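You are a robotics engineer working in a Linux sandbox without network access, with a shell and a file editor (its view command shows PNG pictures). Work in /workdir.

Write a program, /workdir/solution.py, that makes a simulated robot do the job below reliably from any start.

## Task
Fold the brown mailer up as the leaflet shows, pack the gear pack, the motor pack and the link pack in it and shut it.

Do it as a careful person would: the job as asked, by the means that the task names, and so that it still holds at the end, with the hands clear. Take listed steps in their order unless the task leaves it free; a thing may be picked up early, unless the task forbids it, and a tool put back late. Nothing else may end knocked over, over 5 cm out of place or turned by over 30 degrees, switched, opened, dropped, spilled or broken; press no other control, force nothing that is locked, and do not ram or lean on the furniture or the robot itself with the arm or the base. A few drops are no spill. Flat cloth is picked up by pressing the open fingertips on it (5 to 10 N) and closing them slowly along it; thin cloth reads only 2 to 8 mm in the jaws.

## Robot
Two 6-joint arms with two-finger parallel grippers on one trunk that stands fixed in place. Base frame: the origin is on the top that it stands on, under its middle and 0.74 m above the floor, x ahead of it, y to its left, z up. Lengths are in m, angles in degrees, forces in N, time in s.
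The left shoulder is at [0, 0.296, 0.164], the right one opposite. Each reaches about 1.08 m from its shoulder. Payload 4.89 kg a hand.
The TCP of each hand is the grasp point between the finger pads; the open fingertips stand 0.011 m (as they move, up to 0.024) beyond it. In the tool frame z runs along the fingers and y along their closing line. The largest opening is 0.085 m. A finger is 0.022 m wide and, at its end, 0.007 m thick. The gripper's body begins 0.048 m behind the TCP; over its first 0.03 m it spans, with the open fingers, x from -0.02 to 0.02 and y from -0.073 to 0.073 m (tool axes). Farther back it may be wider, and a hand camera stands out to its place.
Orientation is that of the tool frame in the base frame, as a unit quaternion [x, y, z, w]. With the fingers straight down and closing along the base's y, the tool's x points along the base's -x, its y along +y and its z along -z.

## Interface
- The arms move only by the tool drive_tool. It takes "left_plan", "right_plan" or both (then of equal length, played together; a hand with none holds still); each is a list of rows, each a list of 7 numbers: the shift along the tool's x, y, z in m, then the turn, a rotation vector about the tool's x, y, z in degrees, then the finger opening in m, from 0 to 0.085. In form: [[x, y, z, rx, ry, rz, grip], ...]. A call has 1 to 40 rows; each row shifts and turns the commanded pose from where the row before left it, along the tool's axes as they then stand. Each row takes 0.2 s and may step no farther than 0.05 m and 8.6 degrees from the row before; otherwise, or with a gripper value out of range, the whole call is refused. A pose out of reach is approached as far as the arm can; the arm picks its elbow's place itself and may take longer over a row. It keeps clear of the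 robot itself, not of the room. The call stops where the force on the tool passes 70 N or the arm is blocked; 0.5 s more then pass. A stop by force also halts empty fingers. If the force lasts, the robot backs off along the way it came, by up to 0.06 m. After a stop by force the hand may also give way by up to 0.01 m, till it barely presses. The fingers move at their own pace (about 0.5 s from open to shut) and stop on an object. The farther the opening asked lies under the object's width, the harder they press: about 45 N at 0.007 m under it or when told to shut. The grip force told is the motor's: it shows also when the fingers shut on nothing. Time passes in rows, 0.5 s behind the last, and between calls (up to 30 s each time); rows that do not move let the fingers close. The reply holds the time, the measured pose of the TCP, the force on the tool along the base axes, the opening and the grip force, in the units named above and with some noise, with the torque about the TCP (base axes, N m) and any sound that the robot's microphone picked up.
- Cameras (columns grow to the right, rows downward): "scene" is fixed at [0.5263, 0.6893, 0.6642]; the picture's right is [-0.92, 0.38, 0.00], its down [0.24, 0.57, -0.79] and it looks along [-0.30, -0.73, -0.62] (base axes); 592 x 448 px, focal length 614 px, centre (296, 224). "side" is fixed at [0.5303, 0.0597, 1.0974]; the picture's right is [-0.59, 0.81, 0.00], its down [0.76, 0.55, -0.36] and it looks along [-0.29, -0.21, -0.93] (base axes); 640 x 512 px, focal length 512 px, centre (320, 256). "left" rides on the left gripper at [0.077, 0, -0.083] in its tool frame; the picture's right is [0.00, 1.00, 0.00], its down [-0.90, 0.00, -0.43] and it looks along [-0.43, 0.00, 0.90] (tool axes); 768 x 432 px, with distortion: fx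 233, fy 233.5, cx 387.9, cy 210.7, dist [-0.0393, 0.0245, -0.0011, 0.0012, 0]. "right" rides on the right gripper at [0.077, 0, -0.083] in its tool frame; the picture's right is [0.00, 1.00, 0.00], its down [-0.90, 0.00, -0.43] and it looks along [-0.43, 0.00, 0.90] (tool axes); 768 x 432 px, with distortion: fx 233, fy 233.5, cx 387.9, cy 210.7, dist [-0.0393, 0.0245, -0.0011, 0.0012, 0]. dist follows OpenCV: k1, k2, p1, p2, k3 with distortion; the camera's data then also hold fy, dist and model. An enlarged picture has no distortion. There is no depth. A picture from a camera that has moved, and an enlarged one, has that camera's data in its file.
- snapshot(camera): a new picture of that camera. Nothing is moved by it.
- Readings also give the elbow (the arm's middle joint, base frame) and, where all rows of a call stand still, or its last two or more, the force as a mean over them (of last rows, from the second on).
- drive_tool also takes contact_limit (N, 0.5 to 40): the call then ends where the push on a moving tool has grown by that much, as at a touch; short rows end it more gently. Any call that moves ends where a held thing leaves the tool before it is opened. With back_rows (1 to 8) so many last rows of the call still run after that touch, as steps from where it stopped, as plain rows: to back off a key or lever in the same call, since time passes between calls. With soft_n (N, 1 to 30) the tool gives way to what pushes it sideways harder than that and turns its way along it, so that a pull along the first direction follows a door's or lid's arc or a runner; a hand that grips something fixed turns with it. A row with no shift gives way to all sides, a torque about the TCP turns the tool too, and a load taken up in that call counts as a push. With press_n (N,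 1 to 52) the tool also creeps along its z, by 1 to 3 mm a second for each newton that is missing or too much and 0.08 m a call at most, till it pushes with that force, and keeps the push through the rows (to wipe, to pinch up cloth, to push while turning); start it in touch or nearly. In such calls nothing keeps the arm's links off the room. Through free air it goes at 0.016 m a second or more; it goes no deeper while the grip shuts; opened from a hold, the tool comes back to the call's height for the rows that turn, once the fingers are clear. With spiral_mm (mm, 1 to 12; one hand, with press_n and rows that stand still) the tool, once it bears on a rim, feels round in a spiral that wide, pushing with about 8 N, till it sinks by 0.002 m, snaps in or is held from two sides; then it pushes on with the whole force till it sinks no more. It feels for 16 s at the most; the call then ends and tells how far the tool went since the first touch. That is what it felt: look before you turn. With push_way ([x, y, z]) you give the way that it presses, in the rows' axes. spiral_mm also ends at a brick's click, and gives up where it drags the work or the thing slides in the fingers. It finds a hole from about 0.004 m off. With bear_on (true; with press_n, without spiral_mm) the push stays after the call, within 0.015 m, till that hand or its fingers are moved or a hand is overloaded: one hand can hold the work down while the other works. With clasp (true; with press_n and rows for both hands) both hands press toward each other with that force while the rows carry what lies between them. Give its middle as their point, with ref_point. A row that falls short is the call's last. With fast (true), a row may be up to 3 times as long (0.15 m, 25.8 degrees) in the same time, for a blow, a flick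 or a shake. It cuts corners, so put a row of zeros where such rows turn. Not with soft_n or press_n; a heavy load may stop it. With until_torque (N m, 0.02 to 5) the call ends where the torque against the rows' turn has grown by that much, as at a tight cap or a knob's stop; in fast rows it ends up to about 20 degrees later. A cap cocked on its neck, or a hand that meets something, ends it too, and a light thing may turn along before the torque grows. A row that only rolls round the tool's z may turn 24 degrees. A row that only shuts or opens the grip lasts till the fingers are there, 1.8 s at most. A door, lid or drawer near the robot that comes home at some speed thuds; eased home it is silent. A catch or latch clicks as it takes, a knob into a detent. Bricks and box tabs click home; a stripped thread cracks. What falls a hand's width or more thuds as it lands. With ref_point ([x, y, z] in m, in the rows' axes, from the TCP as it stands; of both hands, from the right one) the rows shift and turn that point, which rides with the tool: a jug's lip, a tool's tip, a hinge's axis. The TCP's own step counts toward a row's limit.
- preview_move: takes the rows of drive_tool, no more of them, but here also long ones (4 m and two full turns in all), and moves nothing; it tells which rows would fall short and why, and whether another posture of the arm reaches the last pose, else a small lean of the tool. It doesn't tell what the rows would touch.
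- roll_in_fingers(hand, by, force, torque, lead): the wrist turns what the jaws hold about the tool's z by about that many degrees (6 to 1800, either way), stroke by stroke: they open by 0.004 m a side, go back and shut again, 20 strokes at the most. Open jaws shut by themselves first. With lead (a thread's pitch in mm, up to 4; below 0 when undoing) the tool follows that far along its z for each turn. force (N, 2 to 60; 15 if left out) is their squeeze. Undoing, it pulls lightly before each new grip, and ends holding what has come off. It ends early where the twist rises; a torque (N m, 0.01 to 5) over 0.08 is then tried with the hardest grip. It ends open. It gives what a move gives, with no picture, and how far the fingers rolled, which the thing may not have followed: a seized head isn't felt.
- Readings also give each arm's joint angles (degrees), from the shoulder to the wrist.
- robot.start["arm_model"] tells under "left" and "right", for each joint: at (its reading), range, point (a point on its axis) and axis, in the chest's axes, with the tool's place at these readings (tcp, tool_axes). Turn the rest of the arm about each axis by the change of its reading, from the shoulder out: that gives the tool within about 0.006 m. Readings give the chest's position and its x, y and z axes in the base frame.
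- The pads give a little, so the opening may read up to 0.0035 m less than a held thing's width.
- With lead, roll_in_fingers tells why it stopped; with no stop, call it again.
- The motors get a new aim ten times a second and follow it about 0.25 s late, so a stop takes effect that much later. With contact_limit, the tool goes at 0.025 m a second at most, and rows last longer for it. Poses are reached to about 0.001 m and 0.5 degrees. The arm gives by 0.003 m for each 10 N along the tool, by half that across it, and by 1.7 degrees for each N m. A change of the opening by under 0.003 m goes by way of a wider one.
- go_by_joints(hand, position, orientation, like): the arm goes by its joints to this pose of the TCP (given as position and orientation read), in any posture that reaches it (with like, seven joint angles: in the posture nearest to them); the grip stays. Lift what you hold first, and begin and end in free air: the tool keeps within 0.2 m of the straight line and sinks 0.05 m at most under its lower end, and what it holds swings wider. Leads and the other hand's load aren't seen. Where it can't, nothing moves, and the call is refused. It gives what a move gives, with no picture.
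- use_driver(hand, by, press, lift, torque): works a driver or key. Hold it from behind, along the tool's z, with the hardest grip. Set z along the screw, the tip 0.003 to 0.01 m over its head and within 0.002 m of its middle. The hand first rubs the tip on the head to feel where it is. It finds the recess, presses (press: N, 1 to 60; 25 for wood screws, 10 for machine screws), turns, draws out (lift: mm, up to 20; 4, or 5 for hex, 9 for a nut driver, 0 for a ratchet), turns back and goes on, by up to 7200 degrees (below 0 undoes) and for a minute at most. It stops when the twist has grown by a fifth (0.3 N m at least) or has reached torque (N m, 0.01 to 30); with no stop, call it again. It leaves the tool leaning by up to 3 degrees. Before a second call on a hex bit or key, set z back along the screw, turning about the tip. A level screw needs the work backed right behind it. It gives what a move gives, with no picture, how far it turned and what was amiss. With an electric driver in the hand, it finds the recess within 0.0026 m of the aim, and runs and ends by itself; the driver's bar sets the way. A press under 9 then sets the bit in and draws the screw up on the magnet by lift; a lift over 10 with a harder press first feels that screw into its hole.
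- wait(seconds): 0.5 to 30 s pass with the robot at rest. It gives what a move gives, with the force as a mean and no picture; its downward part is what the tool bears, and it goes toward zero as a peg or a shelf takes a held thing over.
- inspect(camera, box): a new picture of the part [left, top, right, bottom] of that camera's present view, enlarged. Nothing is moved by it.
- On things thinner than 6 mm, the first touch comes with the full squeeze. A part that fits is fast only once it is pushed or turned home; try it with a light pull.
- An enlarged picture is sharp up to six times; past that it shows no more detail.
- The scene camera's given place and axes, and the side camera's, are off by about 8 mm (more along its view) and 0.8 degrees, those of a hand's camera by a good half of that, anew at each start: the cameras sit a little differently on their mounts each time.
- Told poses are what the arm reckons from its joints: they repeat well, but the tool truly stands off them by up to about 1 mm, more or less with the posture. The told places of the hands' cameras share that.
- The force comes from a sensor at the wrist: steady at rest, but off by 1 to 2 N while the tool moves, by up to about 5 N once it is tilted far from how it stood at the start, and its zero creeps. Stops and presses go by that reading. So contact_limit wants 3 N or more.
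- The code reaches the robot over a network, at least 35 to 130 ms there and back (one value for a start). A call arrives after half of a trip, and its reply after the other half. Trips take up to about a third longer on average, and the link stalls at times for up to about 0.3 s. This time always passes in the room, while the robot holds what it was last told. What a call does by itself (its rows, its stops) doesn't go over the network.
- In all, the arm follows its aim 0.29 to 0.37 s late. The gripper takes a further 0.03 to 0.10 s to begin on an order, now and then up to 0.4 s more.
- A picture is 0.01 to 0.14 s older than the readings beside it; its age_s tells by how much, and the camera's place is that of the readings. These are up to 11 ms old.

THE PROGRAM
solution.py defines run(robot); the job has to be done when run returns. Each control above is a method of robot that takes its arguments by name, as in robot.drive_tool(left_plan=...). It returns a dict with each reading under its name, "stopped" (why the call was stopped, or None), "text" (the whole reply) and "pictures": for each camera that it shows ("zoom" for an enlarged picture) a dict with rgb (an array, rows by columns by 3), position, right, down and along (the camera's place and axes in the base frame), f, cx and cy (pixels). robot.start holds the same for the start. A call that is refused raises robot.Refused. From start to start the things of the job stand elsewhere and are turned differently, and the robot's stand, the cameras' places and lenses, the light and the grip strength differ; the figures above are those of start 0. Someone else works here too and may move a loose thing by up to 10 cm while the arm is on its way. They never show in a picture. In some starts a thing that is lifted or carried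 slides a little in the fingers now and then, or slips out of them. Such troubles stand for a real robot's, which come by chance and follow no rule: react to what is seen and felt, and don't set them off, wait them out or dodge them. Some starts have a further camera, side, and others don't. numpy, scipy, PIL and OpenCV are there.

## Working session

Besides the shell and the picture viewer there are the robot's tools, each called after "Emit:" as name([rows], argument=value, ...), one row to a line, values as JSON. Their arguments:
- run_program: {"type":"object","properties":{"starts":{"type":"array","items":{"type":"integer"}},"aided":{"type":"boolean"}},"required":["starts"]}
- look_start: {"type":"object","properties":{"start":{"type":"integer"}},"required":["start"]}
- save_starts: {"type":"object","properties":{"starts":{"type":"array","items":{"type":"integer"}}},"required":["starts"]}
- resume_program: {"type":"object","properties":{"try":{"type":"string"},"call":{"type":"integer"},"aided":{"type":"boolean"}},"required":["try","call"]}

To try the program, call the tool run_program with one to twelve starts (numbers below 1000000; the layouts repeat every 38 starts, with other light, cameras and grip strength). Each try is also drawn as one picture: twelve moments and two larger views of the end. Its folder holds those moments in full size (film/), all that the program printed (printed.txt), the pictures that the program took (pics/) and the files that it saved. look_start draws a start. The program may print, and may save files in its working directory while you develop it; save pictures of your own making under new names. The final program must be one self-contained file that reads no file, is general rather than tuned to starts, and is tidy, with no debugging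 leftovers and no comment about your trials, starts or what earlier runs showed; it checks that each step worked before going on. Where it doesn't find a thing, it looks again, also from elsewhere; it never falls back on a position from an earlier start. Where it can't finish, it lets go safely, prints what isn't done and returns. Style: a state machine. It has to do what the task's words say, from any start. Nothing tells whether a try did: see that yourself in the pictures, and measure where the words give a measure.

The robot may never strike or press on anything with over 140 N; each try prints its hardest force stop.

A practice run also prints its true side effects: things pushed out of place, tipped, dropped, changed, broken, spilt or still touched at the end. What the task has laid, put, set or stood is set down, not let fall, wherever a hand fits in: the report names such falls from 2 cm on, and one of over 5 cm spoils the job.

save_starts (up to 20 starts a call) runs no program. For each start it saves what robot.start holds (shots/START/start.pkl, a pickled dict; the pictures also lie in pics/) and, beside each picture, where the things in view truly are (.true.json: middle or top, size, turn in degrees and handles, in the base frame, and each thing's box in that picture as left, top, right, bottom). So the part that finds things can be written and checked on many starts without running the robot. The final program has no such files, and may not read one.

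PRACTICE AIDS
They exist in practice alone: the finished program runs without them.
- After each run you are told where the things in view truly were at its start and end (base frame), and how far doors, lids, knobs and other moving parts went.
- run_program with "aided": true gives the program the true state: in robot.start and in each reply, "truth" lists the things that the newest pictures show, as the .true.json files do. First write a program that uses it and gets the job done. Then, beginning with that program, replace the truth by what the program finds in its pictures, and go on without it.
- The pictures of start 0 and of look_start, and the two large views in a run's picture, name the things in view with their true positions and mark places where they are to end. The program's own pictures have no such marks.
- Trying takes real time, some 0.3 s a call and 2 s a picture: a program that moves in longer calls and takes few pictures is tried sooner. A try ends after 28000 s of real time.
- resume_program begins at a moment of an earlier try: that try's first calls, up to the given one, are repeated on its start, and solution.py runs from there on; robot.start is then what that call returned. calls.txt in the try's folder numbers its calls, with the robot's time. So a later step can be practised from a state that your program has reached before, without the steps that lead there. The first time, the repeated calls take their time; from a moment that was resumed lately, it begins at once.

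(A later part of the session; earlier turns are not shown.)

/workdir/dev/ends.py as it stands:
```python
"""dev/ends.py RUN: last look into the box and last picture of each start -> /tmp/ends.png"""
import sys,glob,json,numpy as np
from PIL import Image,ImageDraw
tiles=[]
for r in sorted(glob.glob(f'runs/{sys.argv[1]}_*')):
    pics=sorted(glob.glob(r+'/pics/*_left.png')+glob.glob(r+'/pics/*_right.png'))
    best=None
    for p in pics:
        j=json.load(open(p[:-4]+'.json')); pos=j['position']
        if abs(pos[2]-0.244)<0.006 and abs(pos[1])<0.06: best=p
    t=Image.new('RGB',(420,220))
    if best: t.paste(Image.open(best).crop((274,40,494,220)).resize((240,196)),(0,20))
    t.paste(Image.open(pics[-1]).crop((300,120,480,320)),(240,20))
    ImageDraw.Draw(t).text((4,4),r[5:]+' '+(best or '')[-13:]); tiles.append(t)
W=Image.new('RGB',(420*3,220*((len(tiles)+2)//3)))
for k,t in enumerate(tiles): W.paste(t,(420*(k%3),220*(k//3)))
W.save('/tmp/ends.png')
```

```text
truly, at the start (base frame, m): brown mailer middle [0.306, 0.119, 0.002], turned 74.0 degrees; gear pack middle [0.054, -0.158, 0.008], turned -97.0 degrees; brown mailer inside top [0.303, 0.12, 0.003], turned 74.0 degrees; motor pack middle [0.338, 0.456, 0.009], turned -112.0 degrees; link pack middle [0.239, 0.377, 0.008], turned 121.0 degrees; brown mailer right inner wall middle [0.368, 0.334, 0.002], turned to 0.0 degrees (shut 90.0, open 0.0); brown mailer right wall top middle [0.357, 0.297, 0.002], turned to 0.0 degrees (shut 90.0, open 0.0); brown mailer front wall middle [0.405, 0.091, 0.002], turned to 0.0 degrees (shut 90.0, open 0.0); brown mailer right outer wall middle [0.346, 0.258, 0.002], turned to -0.0 degrees (shut 90.0, open 0.0); brown mailer left front ear middle [0.367, -0.039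, 0.002], turned to -0.0 degrees (shut 90.0, open 0.0); brown mailer right back ear middle [0.246, 0.277, 0.002], turned to 0.0 degrees (shut 90.0, open 0.0); brown mailer left outer wall middle [0.266, -0.02, 0.002], turned to 0.0 degrees (shut 90.0, open 0.0); brown mailer right front ear middle [0.441, 0.221, 0.002], turned to -0.0 degrees (shut 90.0, open 0.0); brown mailer left wall top middle [0.255, -0.059, 0.002], turned to 0.0 degrees (shut 90.0, open 0.0); brown mailer left inner wall middle [0.245, -0.097, 0.002], turned to 0.0 degrees (shut 90.0, open 0.0); brown mailer back wall middle [0.207, 0.147, 0.002], turned to -0.0 degrees (shut 90.0, open 0.0)
truly, at the end (base frame, m): brown mailer middle [0.33, 0.0, 0.002], turned -90.0 degrees; gear pack middle [0.334, -0.054, 0.011], turned 180.0 degrees; brown mailer inside top [0.334, -0.001, 0.003], turned -90.0 degrees; motor pack middle [0.334, 0.001, 0.012], turned -1.0 degrees; link pack middle [0.336, 0.056, 0.011], turned 180.0 degrees; brown mailer right wall top middle [0.329, -0.106, 0.075], turned to 84.0 degrees (shut 90.0, open 0.0); brown mailer left wall top middle [0.331, 0.105, 0.074], turned to 91.6 degrees (shut 90.0, open 0.0); brown mailer right lid wing middle [0.332, -0.096, 0.047], turned to 92.4 degrees (shut 90.0, open 0.0); brown mailer left lid wing middle [0.333, 0.096, 0.047], turned to 91.0 degrees (shut 90.0, open 0.0); brown mailer right outer wall middle [0.329, -0.109, 0.038], turned to 89.7 degrees (shut 90.0, open 0.0); brown mailer right front ear middle [0.294, -0.105, 0.036], turned to 89.6 degrees (shut 90.0, open 0.0); brown mailer left outer wall middle [0.331, 0.108, 0.038], turned to 89.6 degrees (shut 90.0, open 0.0); brown mailer left front ear middle [0.295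, 0.105, 0.036], turned to 89.6 degrees (shut 90.0, open 0.0); brown mailer right inner wall middle [0.33, -0.102, 0.039], turned to 95.4 degrees (shut 90.0, open 0.0); brown mailer left inner wall middle [0.33, 0.101, 0.038], turned to 87.8 degrees (shut 90.0, open 0.0); brown mailer right back ear middle [0.366, -0.106, 0.037], turned to 89.6 degrees (shut 90.0, open 0.0)
truly, parts that move: brown mailer right inner wall turns from 90 (shut) to 0 (open) degrees: 0 at the start, -0.7 to 120.3 on the way, 95.4 at the end; brown mailer right wall top turns from 90 (shut) to 0 (open) degrees: 0 at the start, 0 to 85 on the way, 84 at the end; brown mailer front wall turns from 90 (shut) to 0 (open) degrees: 0 at the start, 0 to 160.8 on the way, 91 at the end; brown mailer right outer wall turns from 90 (shut) to 0 (open) degrees: -0 at the start, -0.1 to 90.4 on the way, 89.7 at the end; brown mailer left front ear turns from 90 (shut) to 0 (open) degrees: -0 at the start, -76.2 to 151.2 on the way, 89.6 at the end; brown mailer right back ear turns from 90 (shut) to 0 (open) degrees: 0 at the start, -77.9 to 147.9 on the way, 89.6 at the end; brown mailer left outer wall turns from 90 (shut) to 0 (open) degrees: 0 at the start, -0.1 to 90.4 on the way, 89.6 at the end; brown mailer right front ear turns from 90 (shut) to 0 (open) degrees: -0 at the start, -76.2 to 149.4 on the way, 89.6 at the end
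The mailer is folded, packed and shut.

start 313: the program ran to its end; ended at 629 s after 323 calls; force stops 0; side effects: none; picture: runs/047_start313/film.png
truly, at the start (base frame, m): brown mailer middle [0.301, -0.032, 0.002], turned 122.0 degrees; gear pack middle [0.301, -0.471, 0.008], turned 171.0 degrees; brown mailer inside top [0.298, -0.034, 0.003], turned 122.0 degrees; motor pack middle [0.195, 0.327, 0.009], turned 160.0 degrees; link pack middle [0.382, 0.259, 0.008], turned -19.0 degrees; brown mailer front wall middle [0.388, 0.023, 0.002], turned to 0.0 degrees (shut 90.0, open 0.0); brown mailer right front ear middle [0.315, 0.137, 0.002], turned to -0.0 degrees (shut 90.0, open 0.0); brown mailer left front ear middle [0.459, -0.092, 0.002], turned to -0.0 degrees (shut 90.0, open 0.0); brown mailer left inner wall middle [0.421, -0.221, 0.002], turned to 0.0 degrees (shut 90.0, open 0.0); brown mailer left wall top middle [0.4, -0.188, 0.002], turned to 0.0 degrees (shut 90.0, open 0.0); brown mailer left outer wall middle [0.378, -0.154, 0.002], turned to 0.0 degrees (shut 90.0, open 0.0); brown mailer right outer wall middle [0.224, 0.091, 0.002], turned to -0.0 degrees (shut 90.0, open 0.0); brown mailer right wall top middle [0.203, 0.125, 0.002], turned to 0.0 degrees (shut 90.0, open 0.0); brown mailer left back ear middle [0.287, -0.2, 0.002], turned to 0.0 degrees (shut 90.0, open 0.0); brown mailer right inner wall middle [0.182, 0.158, 0.002], turned to 0.0 degrees (shut 90.0, open 0.0)
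truly, at the end (base frame, m): brown mailer middle [0.328, 0.001, 0.002], turned -90.0 degrees; gear pack middle [0.334, -0.053, 0.011], turned 180.0 degrees; brown mailer inside top [0.332, 0.001, 0.003], turned -90.0 degrees; motor pack middle [0.332, 0.003, 0.012], turned 1.0 degrees; link pack middle [0.334, 0.056, 0.011], turned 0.0 degrees; brown mailer left wall top middle [0.328, 0.106, 0.075], turned to 90.8 degrees (shut 90.0, open 0.0); brown mailer right wall top middle [0.328, -0.104, 0.075], turned to 87.5 degrees (shut 90.0, open 0.0); brown mailer left lid wing middle [0.328, 0.097, 0.046], turned to 91.6 degrees (shut 90.0, open 0.0); brown mailer right lid wing middle [0.329, -0.095, 0.046], turned to 93.3 degrees (shut 90.0, open 0.0); brown mailer left front ear middle [0.291, 0.106, 0.037], turned to 89.6 degrees (shut 90.0, open 0.0); brown mailer left outer wall middle [0.328, 0.109, 0.038], turned to 89.6 degrees (shut 90.0, open 0.0); brown mailer right front ear middle [0.292, -0.104, 0.037], turned to 89.6 degrees (shut 90.0, open 0.0); brown mailer right outer wall middle [0.328, -0.108, 0.038], turned to 89.6 degrees (shut 90.0, open 0.0); brown mailer left inner wall middle [0.328, 0.102, 0.038], turned to 88.6 degrees (shut 90.0, open 0.0); brown mailer right inner wall middle [0.328, -0.101, 0.039], turned to 91.9 degrees (shut 90.0, open 0.0); brown mailer left back ear middle [0.364, 0.106, 0.036], turned to 89.6 degrees (shut 90.0, open 0.0)
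truly, parts that move: brown mailer front wall turns from 90 (shut) to 0 (open) degrees: 0 at the start, 0 to 161 on the way, 89.6 at the end; brown mailer right front ear turns from 90 (shut) to 0 (open) degrees: -0 at the start, -76.8 to 148.4 on the way, 89.6 at the end; brown mailer left front ear turns from 90 (shut) to 0 (open) degrees: -0 at the start, -76.8 to 150.4 on the way, 89.6 at the end; brown mailer left inner wall turns from 90 (shut) to 0 (open) degrees: 0 at the start, -1 to 110.5 on the way, 88.6 at the end; brown mailer left wall top turns from 90 (shut) to 0 (open) degrees: 0 at the start, 0 to 91.9 on the way, 90.8 at the end; brown mailer left outer wall turns from 90 (shut) to 0 (open) degrees: 0 at the start, -0.1 to 90.4 on the way, 89.6 at the end; brown mailer right outer wall turns from 90 (shut) to 0 (open) degrees: -0 at the start, -0.1 to 90.4 on the way, 89.6 at the end; brown mailer right wall top turns from 90 (shut) to 0 (open) degrees: 0 at the start, 0 to 88.7 on the way, 87.5 at the end
Trouble with packing the gear pack: stopped in row 6 (right hand): the held thing left the tool; the commanded pose is now the measured one
The mailer is folded, packed and shut.

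start 319: the program ran to its end; ended at 611 s after 325 calls; force stops 0; side effects: none; picture: runs/047_start319/film.png
truly, at the start (base frame, m): brown mailer middle [0.279, 0.087, 0.002], turned 116.0 degrees; gear pack middle [0.1, -0.259, 0.008], turned -110.0 degrees; brown mailer inside top [0.276, 0.085, 0.003], turned 116.0 degrees; motor pack middle [0.297, 0.376, 0.009], turned 67.0 degrees; link pack middle [0.286, 0.534, 0.008], turned -144.0 degrees; brown mailer left front ear middle [0.431, 0.011, 0.002], turned to -0.0 degrees (shut 90.0, open 0.0); brown mailer front wall middle [0.372, 0.133, 0.002], turned to 0.0 degrees (shut 90.0, open 0.0); brown mailer left outer wall middle [0.344, -0.043, 0.002], turned to -0.0 degrees (shut 90.0, open 0.0); brown mailer left wall top middle [0.361, -0.078, 0.002], turned to 0.0 degrees (shut 90.0, open 0.0); brown mailer left inner wall middle [0.379, -0.114, 0.002], turned to 0.0 degrees (shut 90.0, open 0.0); brown mailer right front ear middle [0.311, 0.253, 0.002], turned to -0.0 degrees (shut 90.0, open 0.0); brown mailer left back ear middle [0.248, -0.079, 0.002], turned to 0.0 degrees (shut 90.0, open 0.0); brown mailer back wall middle [0.187, 0.041, 0.002], turned to -0.0 degrees (shut 90.0, open 0.0); brown mailer right outer wall middle [0.215, 0.217, 0.002], turned to -0.0 degrees (shut 90.0, open 0.0); brown mailer right wall top middle [0.197, 0.253, 0.002], turned to 0.0 degrees (shut 90.0, open 0.0); brown mailer right inner wall middle [0.18, 0.288, 0.002], turned to 0.0 degrees (shut 90.0, open 0.0)
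truly, at the end (base frame, m): brown mailer middle [0.317, -0.006, 0.002], turned -83.0 degrees; gear pack middle [0.329, -0.058, 0.011], turned -172.0 degrees; brown mailer inside top [0.321, -0.006, 0.003], turned -83.0 degrees; motor pack middle [0.321, -0.003, 0.012], turned 8.0 degrees; link pack middle [0.315, 0.049, 0.011], turned -172.0 degrees; brown mailer left wall top middle [0.304, 0.098, 0.074], turned to 92.0 degrees (shut 90.0, open 0.0); brown mailer right wall top middle [0.331, -0.111, 0.075], turned to 87.9 degrees (shut 90.0, open 0.0); brown mailer left lid wing middle [0.308, 0.089, 0.047], turned to 92.0 degrees (shut 90.0, open 0.0); brown mailer right front ear middle [0.295, -0.115, 0.036], turned to 89.6 degrees (shut 90.0, open 0.0); brown mailer right lid wing middle [0.332, -0.101, 0.047], turned to 92.4 degrees (shut 90.0, open 0.0); brown mailer left outer wall middle [0.304, 0.101, 0.038], turned to 89.6 degrees (shut 90.0, open 0.0); brown mailer right outer wall middle [0.331, -0.114, 0.038], turned to 89.6 degrees (shut 90.0, open 0.0); brown mailer right inner wall middle [0.33, -0.107, 0.039], turned to 91.5 degrees (shut 90.0, open 0.0); brown mailer left inner wall middle [0.305, 0.094, 0.038], turned to 87.5 degrees (shut 90.0, open 0.0); brown mailer left front ear middle [0.269, 0.093, 0.036], turned to 89.6 degrees (shut 90.0, open 0.0); brown mailer left back ear middle [0.341, 0.103, 0.037], turned to 89.6 degrees (shut 90.0, open 0.0)
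truly, parts that move: brown mailer left front ear turns from 90 (shut) to 0 (open) degrees: -0 at the start, -76.3 to 149.5 on the way, 89.6 at the end; brown mailer front wall turns from 90 (shut) to 0 (open) degrees: 0 at the start, 0 to 160.8 on the way, 91 at the end; brown mailer left outer wall turns from 90 (shut) to 0 (open) degrees: -0 at the start, -0.1 to 90.3 on the way, 89.6 at the end; brown mailer left wall top turns from 90 (shut) to 0 (open) degrees: 0 at the start, 0 to 92.1 on the way, 92 at the end; brown mailer left inner wall turns from 90 (shut) to 0 (open) degrees: 0 at the start, -0.7 to 109 on the way, 87.5 at the end; brown mailer right front ear turns from 90 (shut) to 0 (open) degrees: -0 at the start, -76.3 to 150.2 on the way, 89.6 at the end; brown mailer left back ear turns from 90 (shut) to 0 (open) degrees: 0 at the start, -77 to 147.1 on the way, 89.6 at the end; brown mailer back wall turns from 90 (shut) to 0 (open) degrees: -0 at the start, -0.7 to 161.1 on the way, 89 at the end
Trouble with packing the motor pack: stopped in row 6 (left hand): the held thing left the tool; the commanded pose is now the measured one
The mailer is folded, packed and shut.

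start 321: the program ran to its end; ended at 651 s after 328 calls; force stops 0; side effects: none; picture: runs/047_start321/film.png
truly, at the start (base frame, m): brown mailer middle [0.267, -0.07, 0.002], turned 104.0 degrees; gear pack middle [0.196, -0.377, 0.008], turned 84.0 degrees; brown mailer inside top [0.263, -0.071, 0.003], turned 104.0 degrees; motor pack middle [0.082, 0.261, 0.009], turned -170.0 degrees; link pack middle [0.299, 0.257, 0.008], turned -12.0 degrees; brown mailer left front ear middle [0.398, -0.176, 0.002], turned to -0.0 degrees (shut 90.0, open 0.0); brown mailer left inner wall middle [0.321, -0.287, 0.002], turned to 0.0 degrees (shut 90.0, open 0.0); brown mailer left wall top middle [0.311, -0.249, 0.002], turned to 0.0 degrees (shut 90.0, open 0.0); brown mailer left outer wall middle [0.302, -0.21, 0.002], turned to 0.0 degrees (shut 90.0, open 0.0)
truly, at the end (base frame, m): brown mailer middle [0.333, -0.003, 0.002], turned -89.0 degrees; gear pack middle [0.338, -0.057, 0.011], turned -179.0 degrees; brown mailer inside top [0.337, -0.003, 0.003], turned -89.0 degrees; motor pack middle [0.338, -0.002, 0.012], turned -178.0 degrees; link pack middle [0.334, 0.055, 0.011], turned 2.0 degrees; brown mailer right wall top middle [0.334, -0.108, 0.075], turned to 88.3 degrees (shut 90.0, open 0.0); brown mailer left wall top middle [0.331, 0.102, 0.074], turned to 91.7 degrees (shut 90.0, open 0.0); brown mailer right lid wing middle [0.336, -0.099, 0.047], turned to 91.6 degrees (shut 90.0, open 0.0); brown mailer left lid wing middle [0.333, 0.093, 0.047], turned to 92.3 degrees (shut 90.0, open 0.0); brown mailer right outer wall middle [0.334, -0.111, 0.038], turned to 89.6 degrees (shut 90.0, open 0.0);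 brown mailer right front ear middle [0.298, -0.108, 0.036], turned to 89.6 degrees (shut 90.0, open 0.0); brown mailer left outer wall middle [0.331, 0.106, 0.038], turned to 89.6 degrees (shut 90.0, open 0.0); brown mailer right inner wall middle [0.334, -0.104, 0.039], turned to 91.2 degrees (shut 90.0, open 0.0); brown mailer left front ear middle [0.295, 0.102, 0.036], turned to 89.6 degrees (shut 90.0, open 0.0); brown mailer left inner wall middle [0.331, 0.099, 0.038], turned to 87.8 degrees (shut 90.0, open 0.0); brown mailer right back ear middle [0.371, -0.107, 0.037], turned to 89.6 degrees (shut 90.0, open 0.0)
truly, parts that move: brown mailer left front ear turns from 90 (shut) to 0 (open) degrees: -0 at the start, -75.8 to 149.9 on the way, 89.6 at the end; brown mailer left inner wall turns from 90 (shut) to 0 (open) degrees: 0 at the start, 0 to 110 on the way, 87.8 at the end; brown mailer left wall top turns from 90 (shut) to 0 (open) degrees: 0 at the start, 0 to 92.4 on the way, 91.7 at the end; brown mailer left outer wall turns from 90 (shut) to 0 (open) degrees: 0 at the start, -0.1 to 90.4 on the way, 89.6 at the end; brown mailer right front ear turns from 90 (shut) to 0 (open) degrees: -0 at the start, -75.8 to 148.9 on the way, 89.6 at the end; brown mailer front wall turns from 90 (shut) to 0 (open) degrees: 0 at the start, 0 to 160.7 on the way, 90.9 at the end; brown mailer left back ear turns from 90 (shut) to 0 (open) degrees: 0 at the start, -77.7 to 147.6 on the way, 89.6 at the end; brown mailer right inner wall turns from 90 (shut) to 0 (open) degrees: 0 at the start, -0.4 to 120.4 on the way, 91.2 at the end
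The mailer is folded, packed and shut.

start 322: the program ran to its end; ended at 662 s after 326 calls; force stops 0; side effects: none; picture: runs/047_start322/film.png
truly, at the start (base frame, m): brown mailer middle [0.287, -0.113, 0.002], turned 110.0 degrees; gear pack middle [0.329, -0.514, 0.008], turned 113.0 degrees; brown mailer inside top [0.283, -0.114, 0.003], turned 110.0 degrees; motor pack middle [0.326, 0.222, 0.009], turned -99.0 degrees; link pack middle [0.133, 0.29, 0.008], turned 80.0 degrees; brown mailer left inner wall middle [0.363, -0.324, 0.002], turned to 0.0 degrees (shut 90.0, open 0.0); brown mailer left wall top middle [0.35, -0.287, 0.002], turned to 0.0 degrees (shut 90.0, open 0.0); brown mailer left front ear middle [0.429, -0.205, 0.002], turned to -0.0 degrees (shut 90.0, open 0.0); brown mailer left outer wall middle [0.336, -0.249, 0.002], turned to 0.0 degrees (shut 90.0, open 0.0); brown mailer right front ear middle [0.337, 0.049, 0.002], turned to -0.0 degrees (shut 90.0, open 0.0); brown mailer left back ear middle [0.237, -0.274, 0.002], turned to 0.0 degrees (shut 90.0, open 0.0); brown mailer front wall middle [0.384, -0.078, 0.002], turned to 0.0 degrees (shut 90.0, open 0.0)
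truly, at the end (base frame, m): brown mailer middle [0.329, -0.005, 0.002], turned -87.0 degrees; gear pack middle [0.335, -0.06, 0.011], turned -178.0 degrees; brown mailer inside top [0.333, -0.005, 0.003], turned -87.0 degrees; motor pack middle [0.333, -0.003, 0.012], turned 3.0 degrees; link pack middle [0.33, 0.051, 0.011], turned -178.0 degrees; brown mailer right wall top middle [0.334, -0.11, 0.075], turned to 89.0 degrees (shut 90.0, open 0.0); brown mailer left wall top middle [0.324, 0.1, 0.074], turned to 92.0 degrees (shut 90.0, open 0.0); brown mailer right lid wing middle [0.335, -0.101, 0.046], turned to 91.4 degrees (shut 90.0, open 0.0); brown mailer right front ear middle [0.298, -0.111, 0.036], turned to 89.6 degrees (shut 90.0, open 0.0); brown mailer left lid wing middle [0.326, 0.091, 0.046], turned to 91.7 degrees (shut 90.0, open 0.0); brown mailer right outer wall middle [0.334, -0.113, 0.038], turned to 89.6 degrees (shut 90.0, open 0.0); brown mailer left outer wall middle [0.324, 0.104, 0.038], turned to 89.6 degrees (shut 90.0, open 0.0); brown mailer right inner wall middle [0.333, -0.106, 0.039], turned to 90.5 degrees (shut 90.0, open 0.0); brown mailer left front ear middle [0.288, 0.099, 0.036], turned to 89.6 degrees (shut 90.0, open 0.0); brown mailer left inner wall middle [0.324, 0.096, 0.038], turned to 87.4 degrees (shut 90.0, open 0.0); brown mailer left back ear middle [0.361, 0.102, 0.037], turned to 89.6 degrees (shut 90.0, open 0.0)
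truly, parts that move: brown mailer left inner wall turns from 90 (shut) to 0 (open) degrees: 0 at the start, -0.2 to 107.9 on the way, 87.4 at the end; brown mailer left wall top turns from 90 (shut) to 0 (open) degrees: 0 at the start, 0 to 92.7 on the way, 92 at the end; brown mailer left front ear turns from 90 (shut) to 0 (open) degrees: -0 at the start, -75.9 to 150.3 on the way, 89.6 at the end; brown mailer left outer wall turns from 90 (shut) to 0 (open) degrees: 0 at the start, -0.1 to 90.4 on the way, 89.6 at the end; brown mailer right front ear turns from 90 (shut) to 0 (open) degrees: -0 at the start, -75.9 to 150 on the way, 89.6 at the end; brown mailer left back ear turns from 90 (shut) to 0 (open) degrees: 0 at the start, -77.9 to 148 on the way, 89.6 at the end; brown mailer front wall turns from 90 (shut) to 0 (open) degrees: 0 at the start, 0 to 160.7 on the way, 91 at the end; brown mailer back wall turns from 90 (shut) to 0 (open) degrees: -0 at the start, -0 to 161.3 on the way, 89.3 at the end
The mailer is folded, packed and shut.

start 323: the program ran to its end; ended at 577 s after 303 calls; force stops 0; side effects: none; picture: runs/047_start323/film.png
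truly, at the start (base frame, m): brown mailer middle [0.294, 0.0, 0.002], turned 101.0 degrees; gear pack middle [0.261, -0.406, 0.008], turned 73.0 degrees; brown mailer inside top [0.29, -0.001, 0.003], turned 101.0 degrees; motor pack middle [0.108, 0.204, 0.009], turned 45.0 degrees; link pack middle [0.272, 0.443, 0.008], turned 160.0 degrees; brown mailer left front ear middle [0.42, -0.113, 0.002], turned to -0.0 degrees (shut 90.0, open 0.0); brown mailer front wall middle [0.395, 0.02, 0.002], turned to 0.0 degrees (shut 90.0, open 0.0); brown mailer left outer wall middle [0.322, -0.143, 0.002], turned to 0.0 degrees (shut 90.0, open 0.0); brown mailer left wall top middle [0.33, -0.182, 0.002], turned to 0.0 degrees (shut 90.0, open 0.0); brown mailer left inner wall middle [0.338, -0.22, 0.002], turned to 0.0 degrees (shut 90.0, open 0.0); brown mailer right front ear middle [0.368, 0.152, 0.002], turned to -0.0 degrees (shut 90.0, open 0.0)
truly, at the end (base frame, m): brown mailer middle [0.325, -0.002, 0.002], turned -87.0 degrees; gear pack middle [0.332, -0.054, 0.011], turned -176.0 degrees; brown mailer inside top [0.329, -0.002, 0.003], turned -87.0 degrees; motor pack middle [0.326, -0.002, 0.012], turned -176.0 degrees; link pack middle [0.325, 0.055, 0.011], turned -178.0 degrees; brown mailer left wall top middle [0.319, 0.103, 0.074], turned to 92.4 degrees (shut 90.0, open 0.0); brown mailer right wall top middle [0.331, -0.107, 0.075], turned to 88.3 degrees (shut 90.0, open 0.0); brown mailer left lid wing middle [0.322, 0.094, 0.046], turned to 91.6 degrees (shut 90.0, open 0.0); brown mailer right lid wing middle [0.332, -0.097, 0.046], turned to 92.8 degrees (shut 90.0, open 0.0); brown mailer right front ear middle [0.295, -0.109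, 0.036], turned to 89.6 degrees (shut 90.0, open 0.0); brown mailer left outer wall middle [0.319, 0.107, 0.038], turned to 89.6 degrees (shut 90.0, open 0.0); brown mailer right outer wall middle [0.331, -0.11, 0.038], turned to 89.6 degrees (shut 90.0, open 0.0); brown mailer left front ear middle [0.283, 0.101, 0.036], turned to 89.6 degrees (shut 90.0, open 0.0); brown mailer left inner wall middle [0.319, 0.099, 0.038], turned to 87.1 degrees (shut 90.0, open 0.0); brown mailer right inner wall middle [0.33, -0.103, 0.039], turned to 91.1 degrees (shut 90.0, open 0.0); brown mailer left back ear middle [0.356, 0.105, 0.037], turned to 89.6 degrees (shut 90.0, open 0.0)
truly, parts that move: brown mailer left front ear turns from 90 (shut) to 0 (open) degrees: -0 at the start, -75.6 to 149.7 on the way, 89.6 at the end; brown mailer front wall turns from 90 (shut) to 0 (open) degrees: 0 at the start, 0 to 160.6 on the way, 91 at the end; brown mailer left outer wall turns from 90 (shut) to 0 (open) degrees: 0 at the start, -0.1 to 90.5 on the way, 89.6 at the end; brown mailer left wall top turns from 90 (shut) to 0 (open) degrees: 0 at the start, 0 to 93 on the way, 92.4 at the end; brown mailer left inner wall turns from 90 (shut) to 0 (open) degrees: 0 at the start, -0.8 to 108.9 on the way, 87.1 at the end; brown mailer right front ear turns from 90 (shut) to 0 (open) degrees: -0 at the start, -75.6 to 148.8 on the way, 89.6 at the end; brown mailer right wall top turns from 90 (shut) to 0 (open) degrees: 0 at the start, 0 to 89.5 on the way, 88.3 at the end; brown mailer right inner wall turns from 90 (shut) to 0 (open) degrees: 0 at the start, -0.6 to 120.9 on the way, 91.1 at the end
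The mailer is folded, packed and shut.

start 324: the program ran to its end; ended at 592 s after 315 calls; force stops 0; side effects: none; picture: runs/047_start324/film.png
truly, at the start (base frame, m): brown mailer middle [0.273, -0.086, 0.002], turned 77.0 degrees; gear pack middle [0.299, -0.476, 0.008], turned -171.0 degrees; brown mailer inside top [0.269, -0.085, 0.003], turned 77.0 degrees; motor pack middle [0.186, 0.3, 0.009], turned -160.0 degrees; link pack middle [0.354, 0.281, 0.008], turned 175.0 degrees; brown mailer right front ear middle [0.402, 0.023, 0.002], turned to -0.0 degrees (shut 90.0, open 0.0); brown mailer right inner wall middle [0.322, 0.133, 0.002], turned to 0.0 degrees (shut 90.0, open 0.0); brown mailer right wall top middle [0.314, 0.094, 0.002], turned to 0.0 degrees (shut 90.0, open 0.0); brown mailer right outer wall middle [0.305, 0.056, 0.002], turned to -0.0 degrees (shut 90.0, open 0.0); brown mailer front wall middle [0.373, -0.109, 0.002], turned to 0.0 degrees (shut 90.0, open 0.0); brown mailer right back ear middle [0.203, 0.069, 0.002], turned to 0.0 degrees (shut 90.0, open 0.0); brown mailer left front ear middle [0.342, -0.24, 0.002], turned to -0.0 degrees (shut 90.0, open 0.0)
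truly, at the end (base frame, m): brown mailer middle [0.325, -0.005, 0.002], turned -87.0 degrees; gear pack middle [0.332, -0.058, 0.011], turned -177.0 degrees; brown mailer inside top [0.329, -0.005, 0.003], turned -87.0 degrees; motor pack middle [0.328, -0.003, 0.012], turned -176.0 degrees; link pack middle [0.327, 0.052, 0.011], turned 3.0 degrees; brown mailer right wall top middle [0.331, -0.11, 0.075], turned to 87.5 degrees (shut 90.0, open 0.0); brown mailer left wall top middle [0.318, 0.1, 0.074], turned to 91.8 degrees (shut 90.0, open 0.0); brown mailer right lid wing middle [0.332, -0.101, 0.046], turned to 91.4 degrees (shut 90.0, open 0.0); brown mailer left lid wing middle [0.321, 0.091, 0.046], turned to 91.7 degrees (shut 90.0, open 0.0); brown mailer right front ear middle [0.295, -0.112, 0.036], turned to 89.6 degrees (shut 90.0, open 0.0); brown mailer right outer wall middle [0.331, -0.113, 0.038], turned to 89.6 degrees (shut 90.0, open 0.0); brown mailer left outer wall middle [0.318, 0.103, 0.038], turned to 89.6 degrees (shut 90.0, open 0.0); brown mailer right inner wall middle [0.331, -0.106, 0.039], turned to 91.9 degrees (shut 90.0, open 0.0); brown mailer left front ear middle [0.283, 0.098, 0.036], turned to 89.6 degrees (shut 90.0, open 0.0); brown mailer left inner wall middle [0.319, 0.096, 0.038], turned to 87.6 degrees (shut 90.0, open 0.0); brown mailer left back ear middle [0.355, 0.102, 0.037], turned to 89.6 degrees (shut 90.0, open 0.0)
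truly, parts that move: brown mailer right front ear turns from 90 (shut) to 0 (open) degrees: -0 at the start, -76.6 to 149.3 on the way, 89.6 at the end; brown mailer right inner wall turns from 90 (shut) to 0 (open) degrees: 0 at the start, -0.4 to 120.3 on the way, 91.9 at the end; brown mailer right wall top turns from 90 (shut) to 0 (open) degrees: 0 at the start, 0 to 88.4 on the way, 87.5 at the end; brown mailer right outer wall turns from 90 (shut) to 0 (open) degrees: -0 at the start, -0.1 to 90.4 on the way, 89.6 at the end; brown mailer front wall turns from 90 (shut) to 0 (open) degrees: 0 at the start, 0 to 160.9 on the way, 91 at the end; brown mailer right back ear turns from 90 (shut) to 0 (open) degrees: 0 at the start, -76.7 to 149.1 on the way, 89.6 at the end; brown mailer left front ear turns from 90 (shut) to 0 (open) degrees: -0 at the start, -76.6 to 151.7 on the way, 89.6 at the end; brown mailer left outer wall turns from 90 (shut) to 0 (open) degrees: 0 at the start, -0.1 to 90.4 on the way, 89.6 at the end
The mailer is folded, packed and shut.

start 325: the program ran to its end; ended at 611 s after 304 calls; force stops 0; side effects: none; picture: runs/047_start325/film.png
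truly, at the start (base frame, m): brown mailer middle [0.262, -0.062, 0.002], turned 63.0 degrees; gear pack middle [0.272, -0.416, 0.008], turned 109.0 degrees; brown mailer inside top [0.259, -0.061, 0.003], turned 63.0 degrees; motor pack middle [0.267, 0.245, 0.009], turned 112.0 degrees; link pack middle [0.225, 0.354, 0.008], turned 3.0 degrees; brown mailer front wall middle [0.354, -0.109, 0.002], turned to 0.0 degrees (shut 90.0, open 0.0); brown mailer right front ear middle [0.414, 0.012, 0.002], turned to -0.0 degrees (shut 90.0, open 0.0); brown mailer left front ear middle [0.292, -0.229, 0.002], turned to -0.0 degrees (shut 90.0, open 0.0); brown mailer right outer wall middle [0.328, 0.067, 0.002], turned to -0.0 degrees (shut 90.0, open 0.0); brown mailer right inner wall middle [0.364, 0.137, 0.002], turned to 0.0 degrees (shut 90.0, open 0.0); brown mailer left outer wall middle [0.196, -0.192, 0.002], turned to 0.0 degrees (shut 90.0, open 0.0); brown mailer right wall top middle [0.346, 0.102, 0.002], turned to 0.0 degrees (shut 90.0, open 0.0); brown mailer left wall top middle [0.178, -0.227, 0.002], turned to 0.0 degrees (shut 90.0, open 0.0)
truly, at the end (base frame, m): brown mailer middle [0.331, 0.005, 0.002], turned -92.0 degrees; gear pack middle [0.333, -0.047, 0.011], turned -2.0 degrees; brown mailer inside top [0.335, 0.005, 0.003], turned -92.0 degrees; motor pack middle [0.338, 0.005, 0.012], turned 179.0 degrees; link pack middle [0.342, 0.06, 0.011], turned 178.0 degrees; brown mailer left wall top middle [0.335, 0.11, 0.074], turned to 92.3 degrees (shut 90.0, open 0.0); brown mailer right wall top middle [0.328, -0.1, 0.075], turned to 88.4 degrees (shut 90.0, open 0.0); brown mailer left lid wing middle [0.336, 0.102, 0.046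], turned to 89.4 degrees (shut 90.0, open 0.0); brown mailer right lid wing middle [0.33, -0.09, 0.047], turned to 93.8 degrees (shut 90.0, open 0.0); brown mailer left front ear middle [0.299, 0.111, 0.036], turned to 89.6 degrees (shut 90.0, open 0.0); brown mailer left outer wall middle [0.335, 0.114, 0.038], turned to 89.6 degrees (shut 90.0, open 0.0); brown mailer right outer wall middle [0.327, -0.103, 0.038], turned to 89.6 degrees (shut 90.0, open 0.0); brown mailer right front ear middle [0.292, -0.099, 0.036], turned to 89.6 degrees (shut 90.0, open 0.0); brown mailer left inner wall middle [0.335, 0.106, 0.038], turned to 87.1 degrees (shut 90.0, open 0.0); brown mailer right inner wall middle [0.328, -0.096, 0.039], turned to 91.1 degrees (shut 90.0, open 0.0); brown mailer right back ear middle [0.364, -0.101, 0.037], turned to 89.6 degrees (shut 90.0, open 0.0)
truly, parts that move: brown mailer front wall turns from 90 (shut) to 0 (open) degrees: 0 at the start, 0 to 161.2 on the way, 90.9 at the end; brown mailer right front ear turns from 90 (shut) to 0 (open) degrees: -0 at the start, -77.7 to 149.1 on the way, 89.6 at the end; brown mailer left front ear turns from 90 (shut) to 0 (open) degrees: -0 at the start, -77.7 to 150.2 on the way, 89.6 at the end; brown mailer right outer wall turns from 90 (shut) to 0 (open) degrees: -0 at the start, -0.1 to 90.4 on the way, 89.6 at the end; brown mailer right inner wall turns from 90 (shut) to 0 (open) degrees: 0 at the start, -0.9 to 120.6 on the way, 91.1 at the end; brown mailer left outer wall turns from 90 (shut) to 0 (open) degrees: 0 at the start, -0.1 to 90.4 on the way, 89.6 at the end; brown mailer right wall top turns from 90 (shut) to 0 (open) degrees: 0 at the start, -0.1 to 89.5 on the way,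 88.4 at the end; brown mailer left wall top turns from 90 (shut) to 0 (open) degrees: 0 at the start, 0 to 92.6 on the way, 92.3 at the end
The mailer is folded, packed and shut.

start 326: the program ran to its end; ended at 632 s after 324 calls; force stops 0; side effects: none; picture: runs/047_start326/film.png
truly, at the start (base frame, m): brown mailer middle [0.266, 0.051, 0.002], turned 103.0 degrees; gear pack middle [0.278, -0.314, 0.008], turned 86.0 degrees; brown mailer inside top [0.262, 0.05, 0.003], turned 103.0 degrees; motor pack middle [0.339, 0.41, 0.009], turned 13.0 degrees; link pack middle [0.19, 0.406, 0.008], turned -94.0 degrees; brown mailer front wall middle [0.366, 0.075, 0.002], turned to 0.0 degrees (shut 90.0, open 0.0); brown mailer left front ear middle [0.396, -0.057, 0.002], turned to -0.0 degrees (shut 90.0, open 0.0); brown mailer left outer wall middle [0.299, -0.09, 0.002], turned to 0.0 degrees (shut 90.0, open 0.0); brown mailer right front ear middle [0.334, 0.206, 0.002], turned to -0.0 degrees (shut 90.0, open 0.0); brown mailer left wall top middle [0.309, -0.129, 0.002], turned to 0.0 degrees (shut 90.0, open 0.0); brown mailer left inner wall middle [0.318, -0.167, 0.002], turned to 0.0 degrees (shut 90.0, open 0.0); brown mailer right outer wall middle [0.232, 0.192, 0.002], turned to -0.0 degrees (shut 90.0, open 0.0); brown mailer left back ear middle [0.198, -0.104, 0.002], turned to 0.0 degrees (shut 90.0, open 0.0); brown mailer back wall middle [0.166, 0.027, 0.002], turned to -0.0 degrees (shut 90.0, open 0.0); brown mailer right wall top middle [0.223, 0.231, 0.002], turned to 0.0 degrees (shut 90.0, open 0.0)
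truly, at the end (base frame, m): brown mailer middle [0.329, -0.002, 0.002], turned -91.0 degrees; gear pack middle [0.33, -0.058, 0.011], turned 178.0 degrees; brown mailer inside top [0.333, -0.002, 0.003], turned -91.0 degrees; motor pack middle [0.33, 0.001, 0.012], turned 179.0 degrees; link pack middle [0.332, 0.054, 0.011], turned 178.0 degrees; brown mailer right wall top middle [0.328, -0.108, 0.075], turned to 88.2 degrees (shut 90.0, open 0.0); brown mailer left wall top middle [0.331, 0.103, 0.074], turned to 92.3 degrees (shut 90.0, open 0.0); brown mailer right lid wing middle [0.33, -0.098, 0.046], turned to 92.7 degrees (shut 90.0, open 0.0); brown mailer left lid wing middle [0.333, 0.094, 0.046], turned to 91.9 degrees (shut 90.0, open 0.0); brown mailer right outer wall middle [0.328, -0.111, 0.038], turned to 89.6 degrees (shut 90.0, open 0.0); brown mailer right front ear middle [0.292, -0.107, 0.036], turned to 89.6 degrees (shut 90.0, open 0.0); brown mailer left outer wall middle [0.331, 0.106, 0.038], turned to 89.6 degrees (shut 90.0, open 0.0); brown mailer left front ear middle [0.295, 0.103, 0.036], turned to 89.6 degrees (shut 90.0, open 0.0); brown mailer right inner wall middle [0.328, -0.104, 0.039], turned to 91.3 degrees (shut 90.0, open 0.0); brown mailer left inner wall middle [0.331, 0.099, 0.038], turned to 87.1 degrees (shut 90.0, open 0.0); brown mailer right back ear middle [0.364, -0.108, 0.037], turned to 89.6 degrees (shut 90.0, open 0.0)
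truly, parts that move: brown mailer front wall turns from 90 (shut) to 0 (open) degrees: 0 at the start, 0 to 161 on the way, 90.9 at the end; brown mailer left front ear turns from 90 (shut) to 0 (open) degrees: -0 at the start, -76.8 to 150.5 on the way, 89.6 at the end; brown mailer left outer wall turns from 90 (shut) to 0 (open) degrees: 0 at the start, -0.1 to 90.4 on the way, 89.6 at the end; brown mailer right front ear turns from 90 (shut) to 0 (open) degrees: -0 at the start, -76.8 to 150.8 on the way, 89.6 at the end; brown mailer left wall top turns from 90 (shut) to 0 (open) degrees: 0 at the start, 0 to 92.9 on the way, 92.3 at the end; brown mailer left inner wall turns from 90 (shut) to 0 (open) degrees: 0 at the start, -0.6 to 109 on the way, 87.1 at the end; brown mailer right outer wall turns from 90 (shut) to 0 (open) degrees: -0 at the start, -0.1 to 90.4 on the way, 89.6 at the end; brown mailer left back ear turns from 90 (shut) to 0 (open) degrees: 0 at the start, -78 to 148.2 on the way, 89.6 at the end
Trouble with packing the link pack: stopped in row 5 (left hand): the held thing left the tool; the commanded pose is now the measured one
The mailer is folded, packed and shut.
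```

```bash
cd /workdir && python3 dev/ends.py 047; ls runs/047_start358 runs/047_start358/film; ls runs/047_start358/pics | tail -40; grep -n snapshot runs/047_start358/calls.txt | tail -30
```

```text
runs/047_start358:
calls.txt
film
film.png
pics
printed.txt
solution.py

runs/047_start358/film:
00_0s.png
01_35s.png
02_61s.png
03_106s.png
04_153s.png
05_195s.png
06_276s.png
07_344s.png
08_475s.png
09_656s.png
10_731s.png
11_828s.png
352_right.json
352_right.png
363_right.json
363_right.png
365_right.json
365_right.png
377_right.json
377_right.png
379_right.json
379_right.png
391_right.json
391_right.png
393_right.json
393_right.png
403_right.json
403_right.png
405_right.json
405_right.png
418_right.json
418_right.png
420_left.json
420_left.png
421_right.json
421_right.png
428_left.json
428_left.png
429_right.json
429_right.png
442_left.json
442_left.png
443_right.json
443_right.png
456_left.json
456_left.png
457_right.json
457_right.png
476_left.json
476_left.png
477_right.json
477_right.png
205:205 400.5 s snapshot
229:229 445.5 s snapshot
230:230 445.6 s snapshot
254:254 490.8 s snapshot
255:255 490.9 s snapshot
278:278 541.6 s snapshot
279:279 541.7 s snapshot
300:300 580.9 s snapshot
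301:301 581.0 s snapshot
304:304 586.5 s snapshot
306:306 589.4 s snapshot
317:317 610.5 s snapshot
319:319 614.5 s snapshot
330:330 633.6 s snapshot
332:332 636.3 s snapshot
343:343 658.0 s snapshot
345:345 662.6 s snapshot
355:355 679.9 s snapshot
357:357 684.9 s snapshot
369:369 705.8 s snapshot
371:371 710.1 s snapshot
372:372 710.1 s snapshot
379:379 727.9 s snapshot
380:380 728.0 s snapshot
392:392 755.6 s snapshot
393:393 755.6 s snapshot
405:405 783.3 s snapshot
406:406 783.4 s snapshot
424:424 827.4 s snapshot
425:425 827.5 s snapshot
```

View /tmp/ends.png

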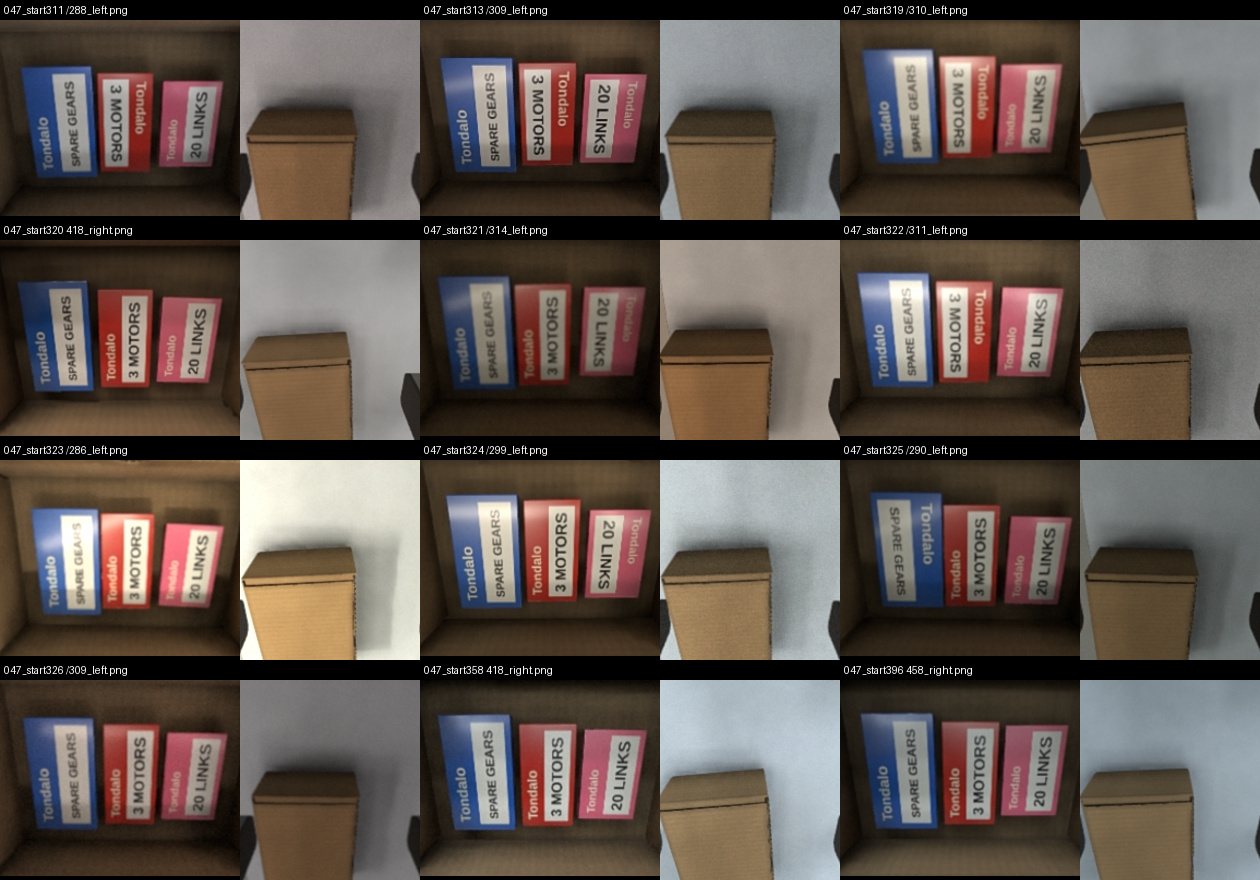

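View /workdir/runs/047_start358/film.png

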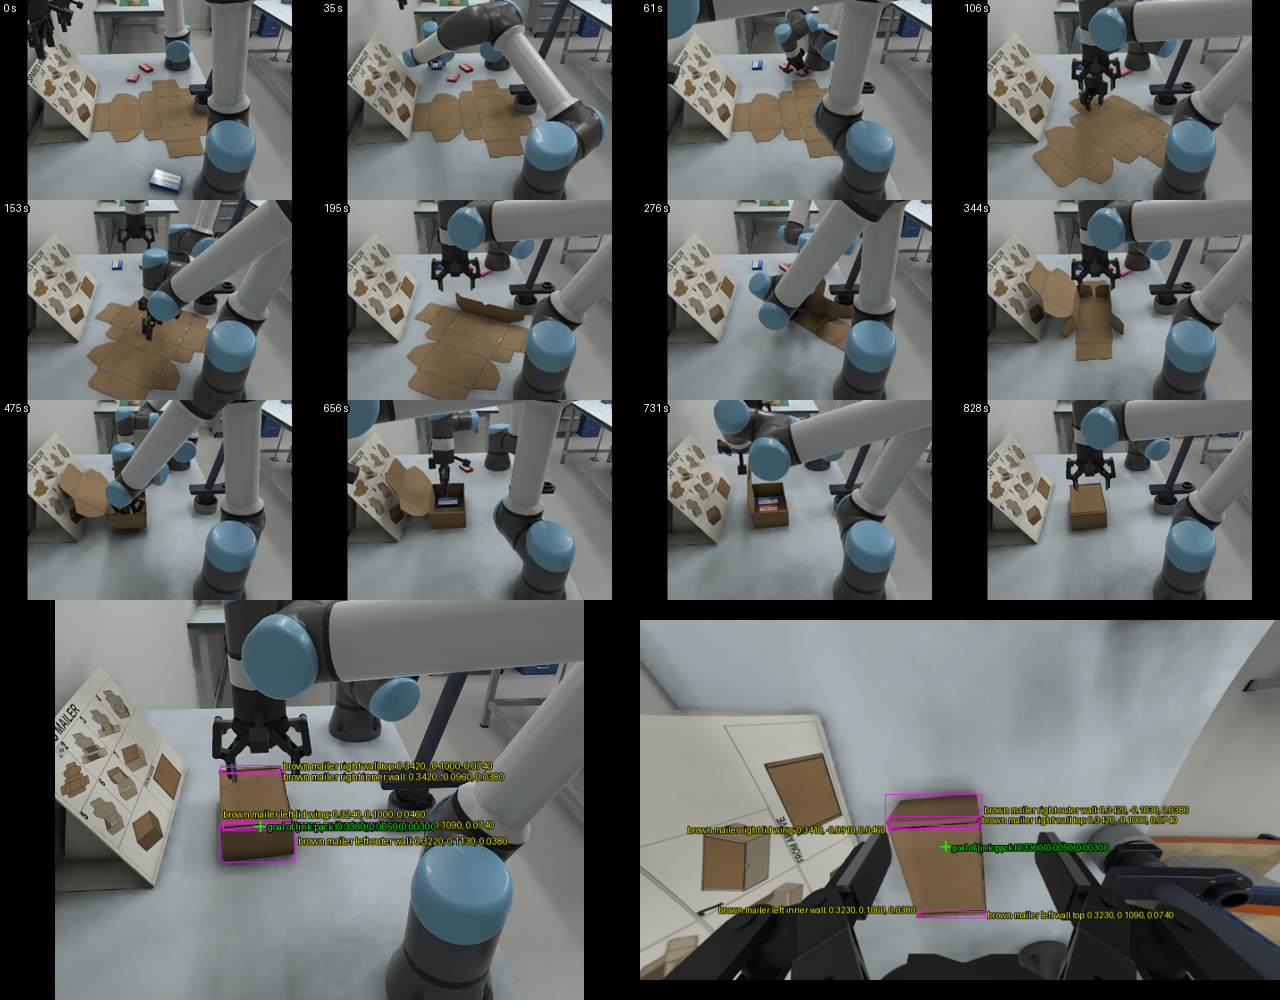

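```bash
cd /workdir && cp solution.py dev/final_047.py && rm dev/cand_047.py
```

```text
(no output)
```

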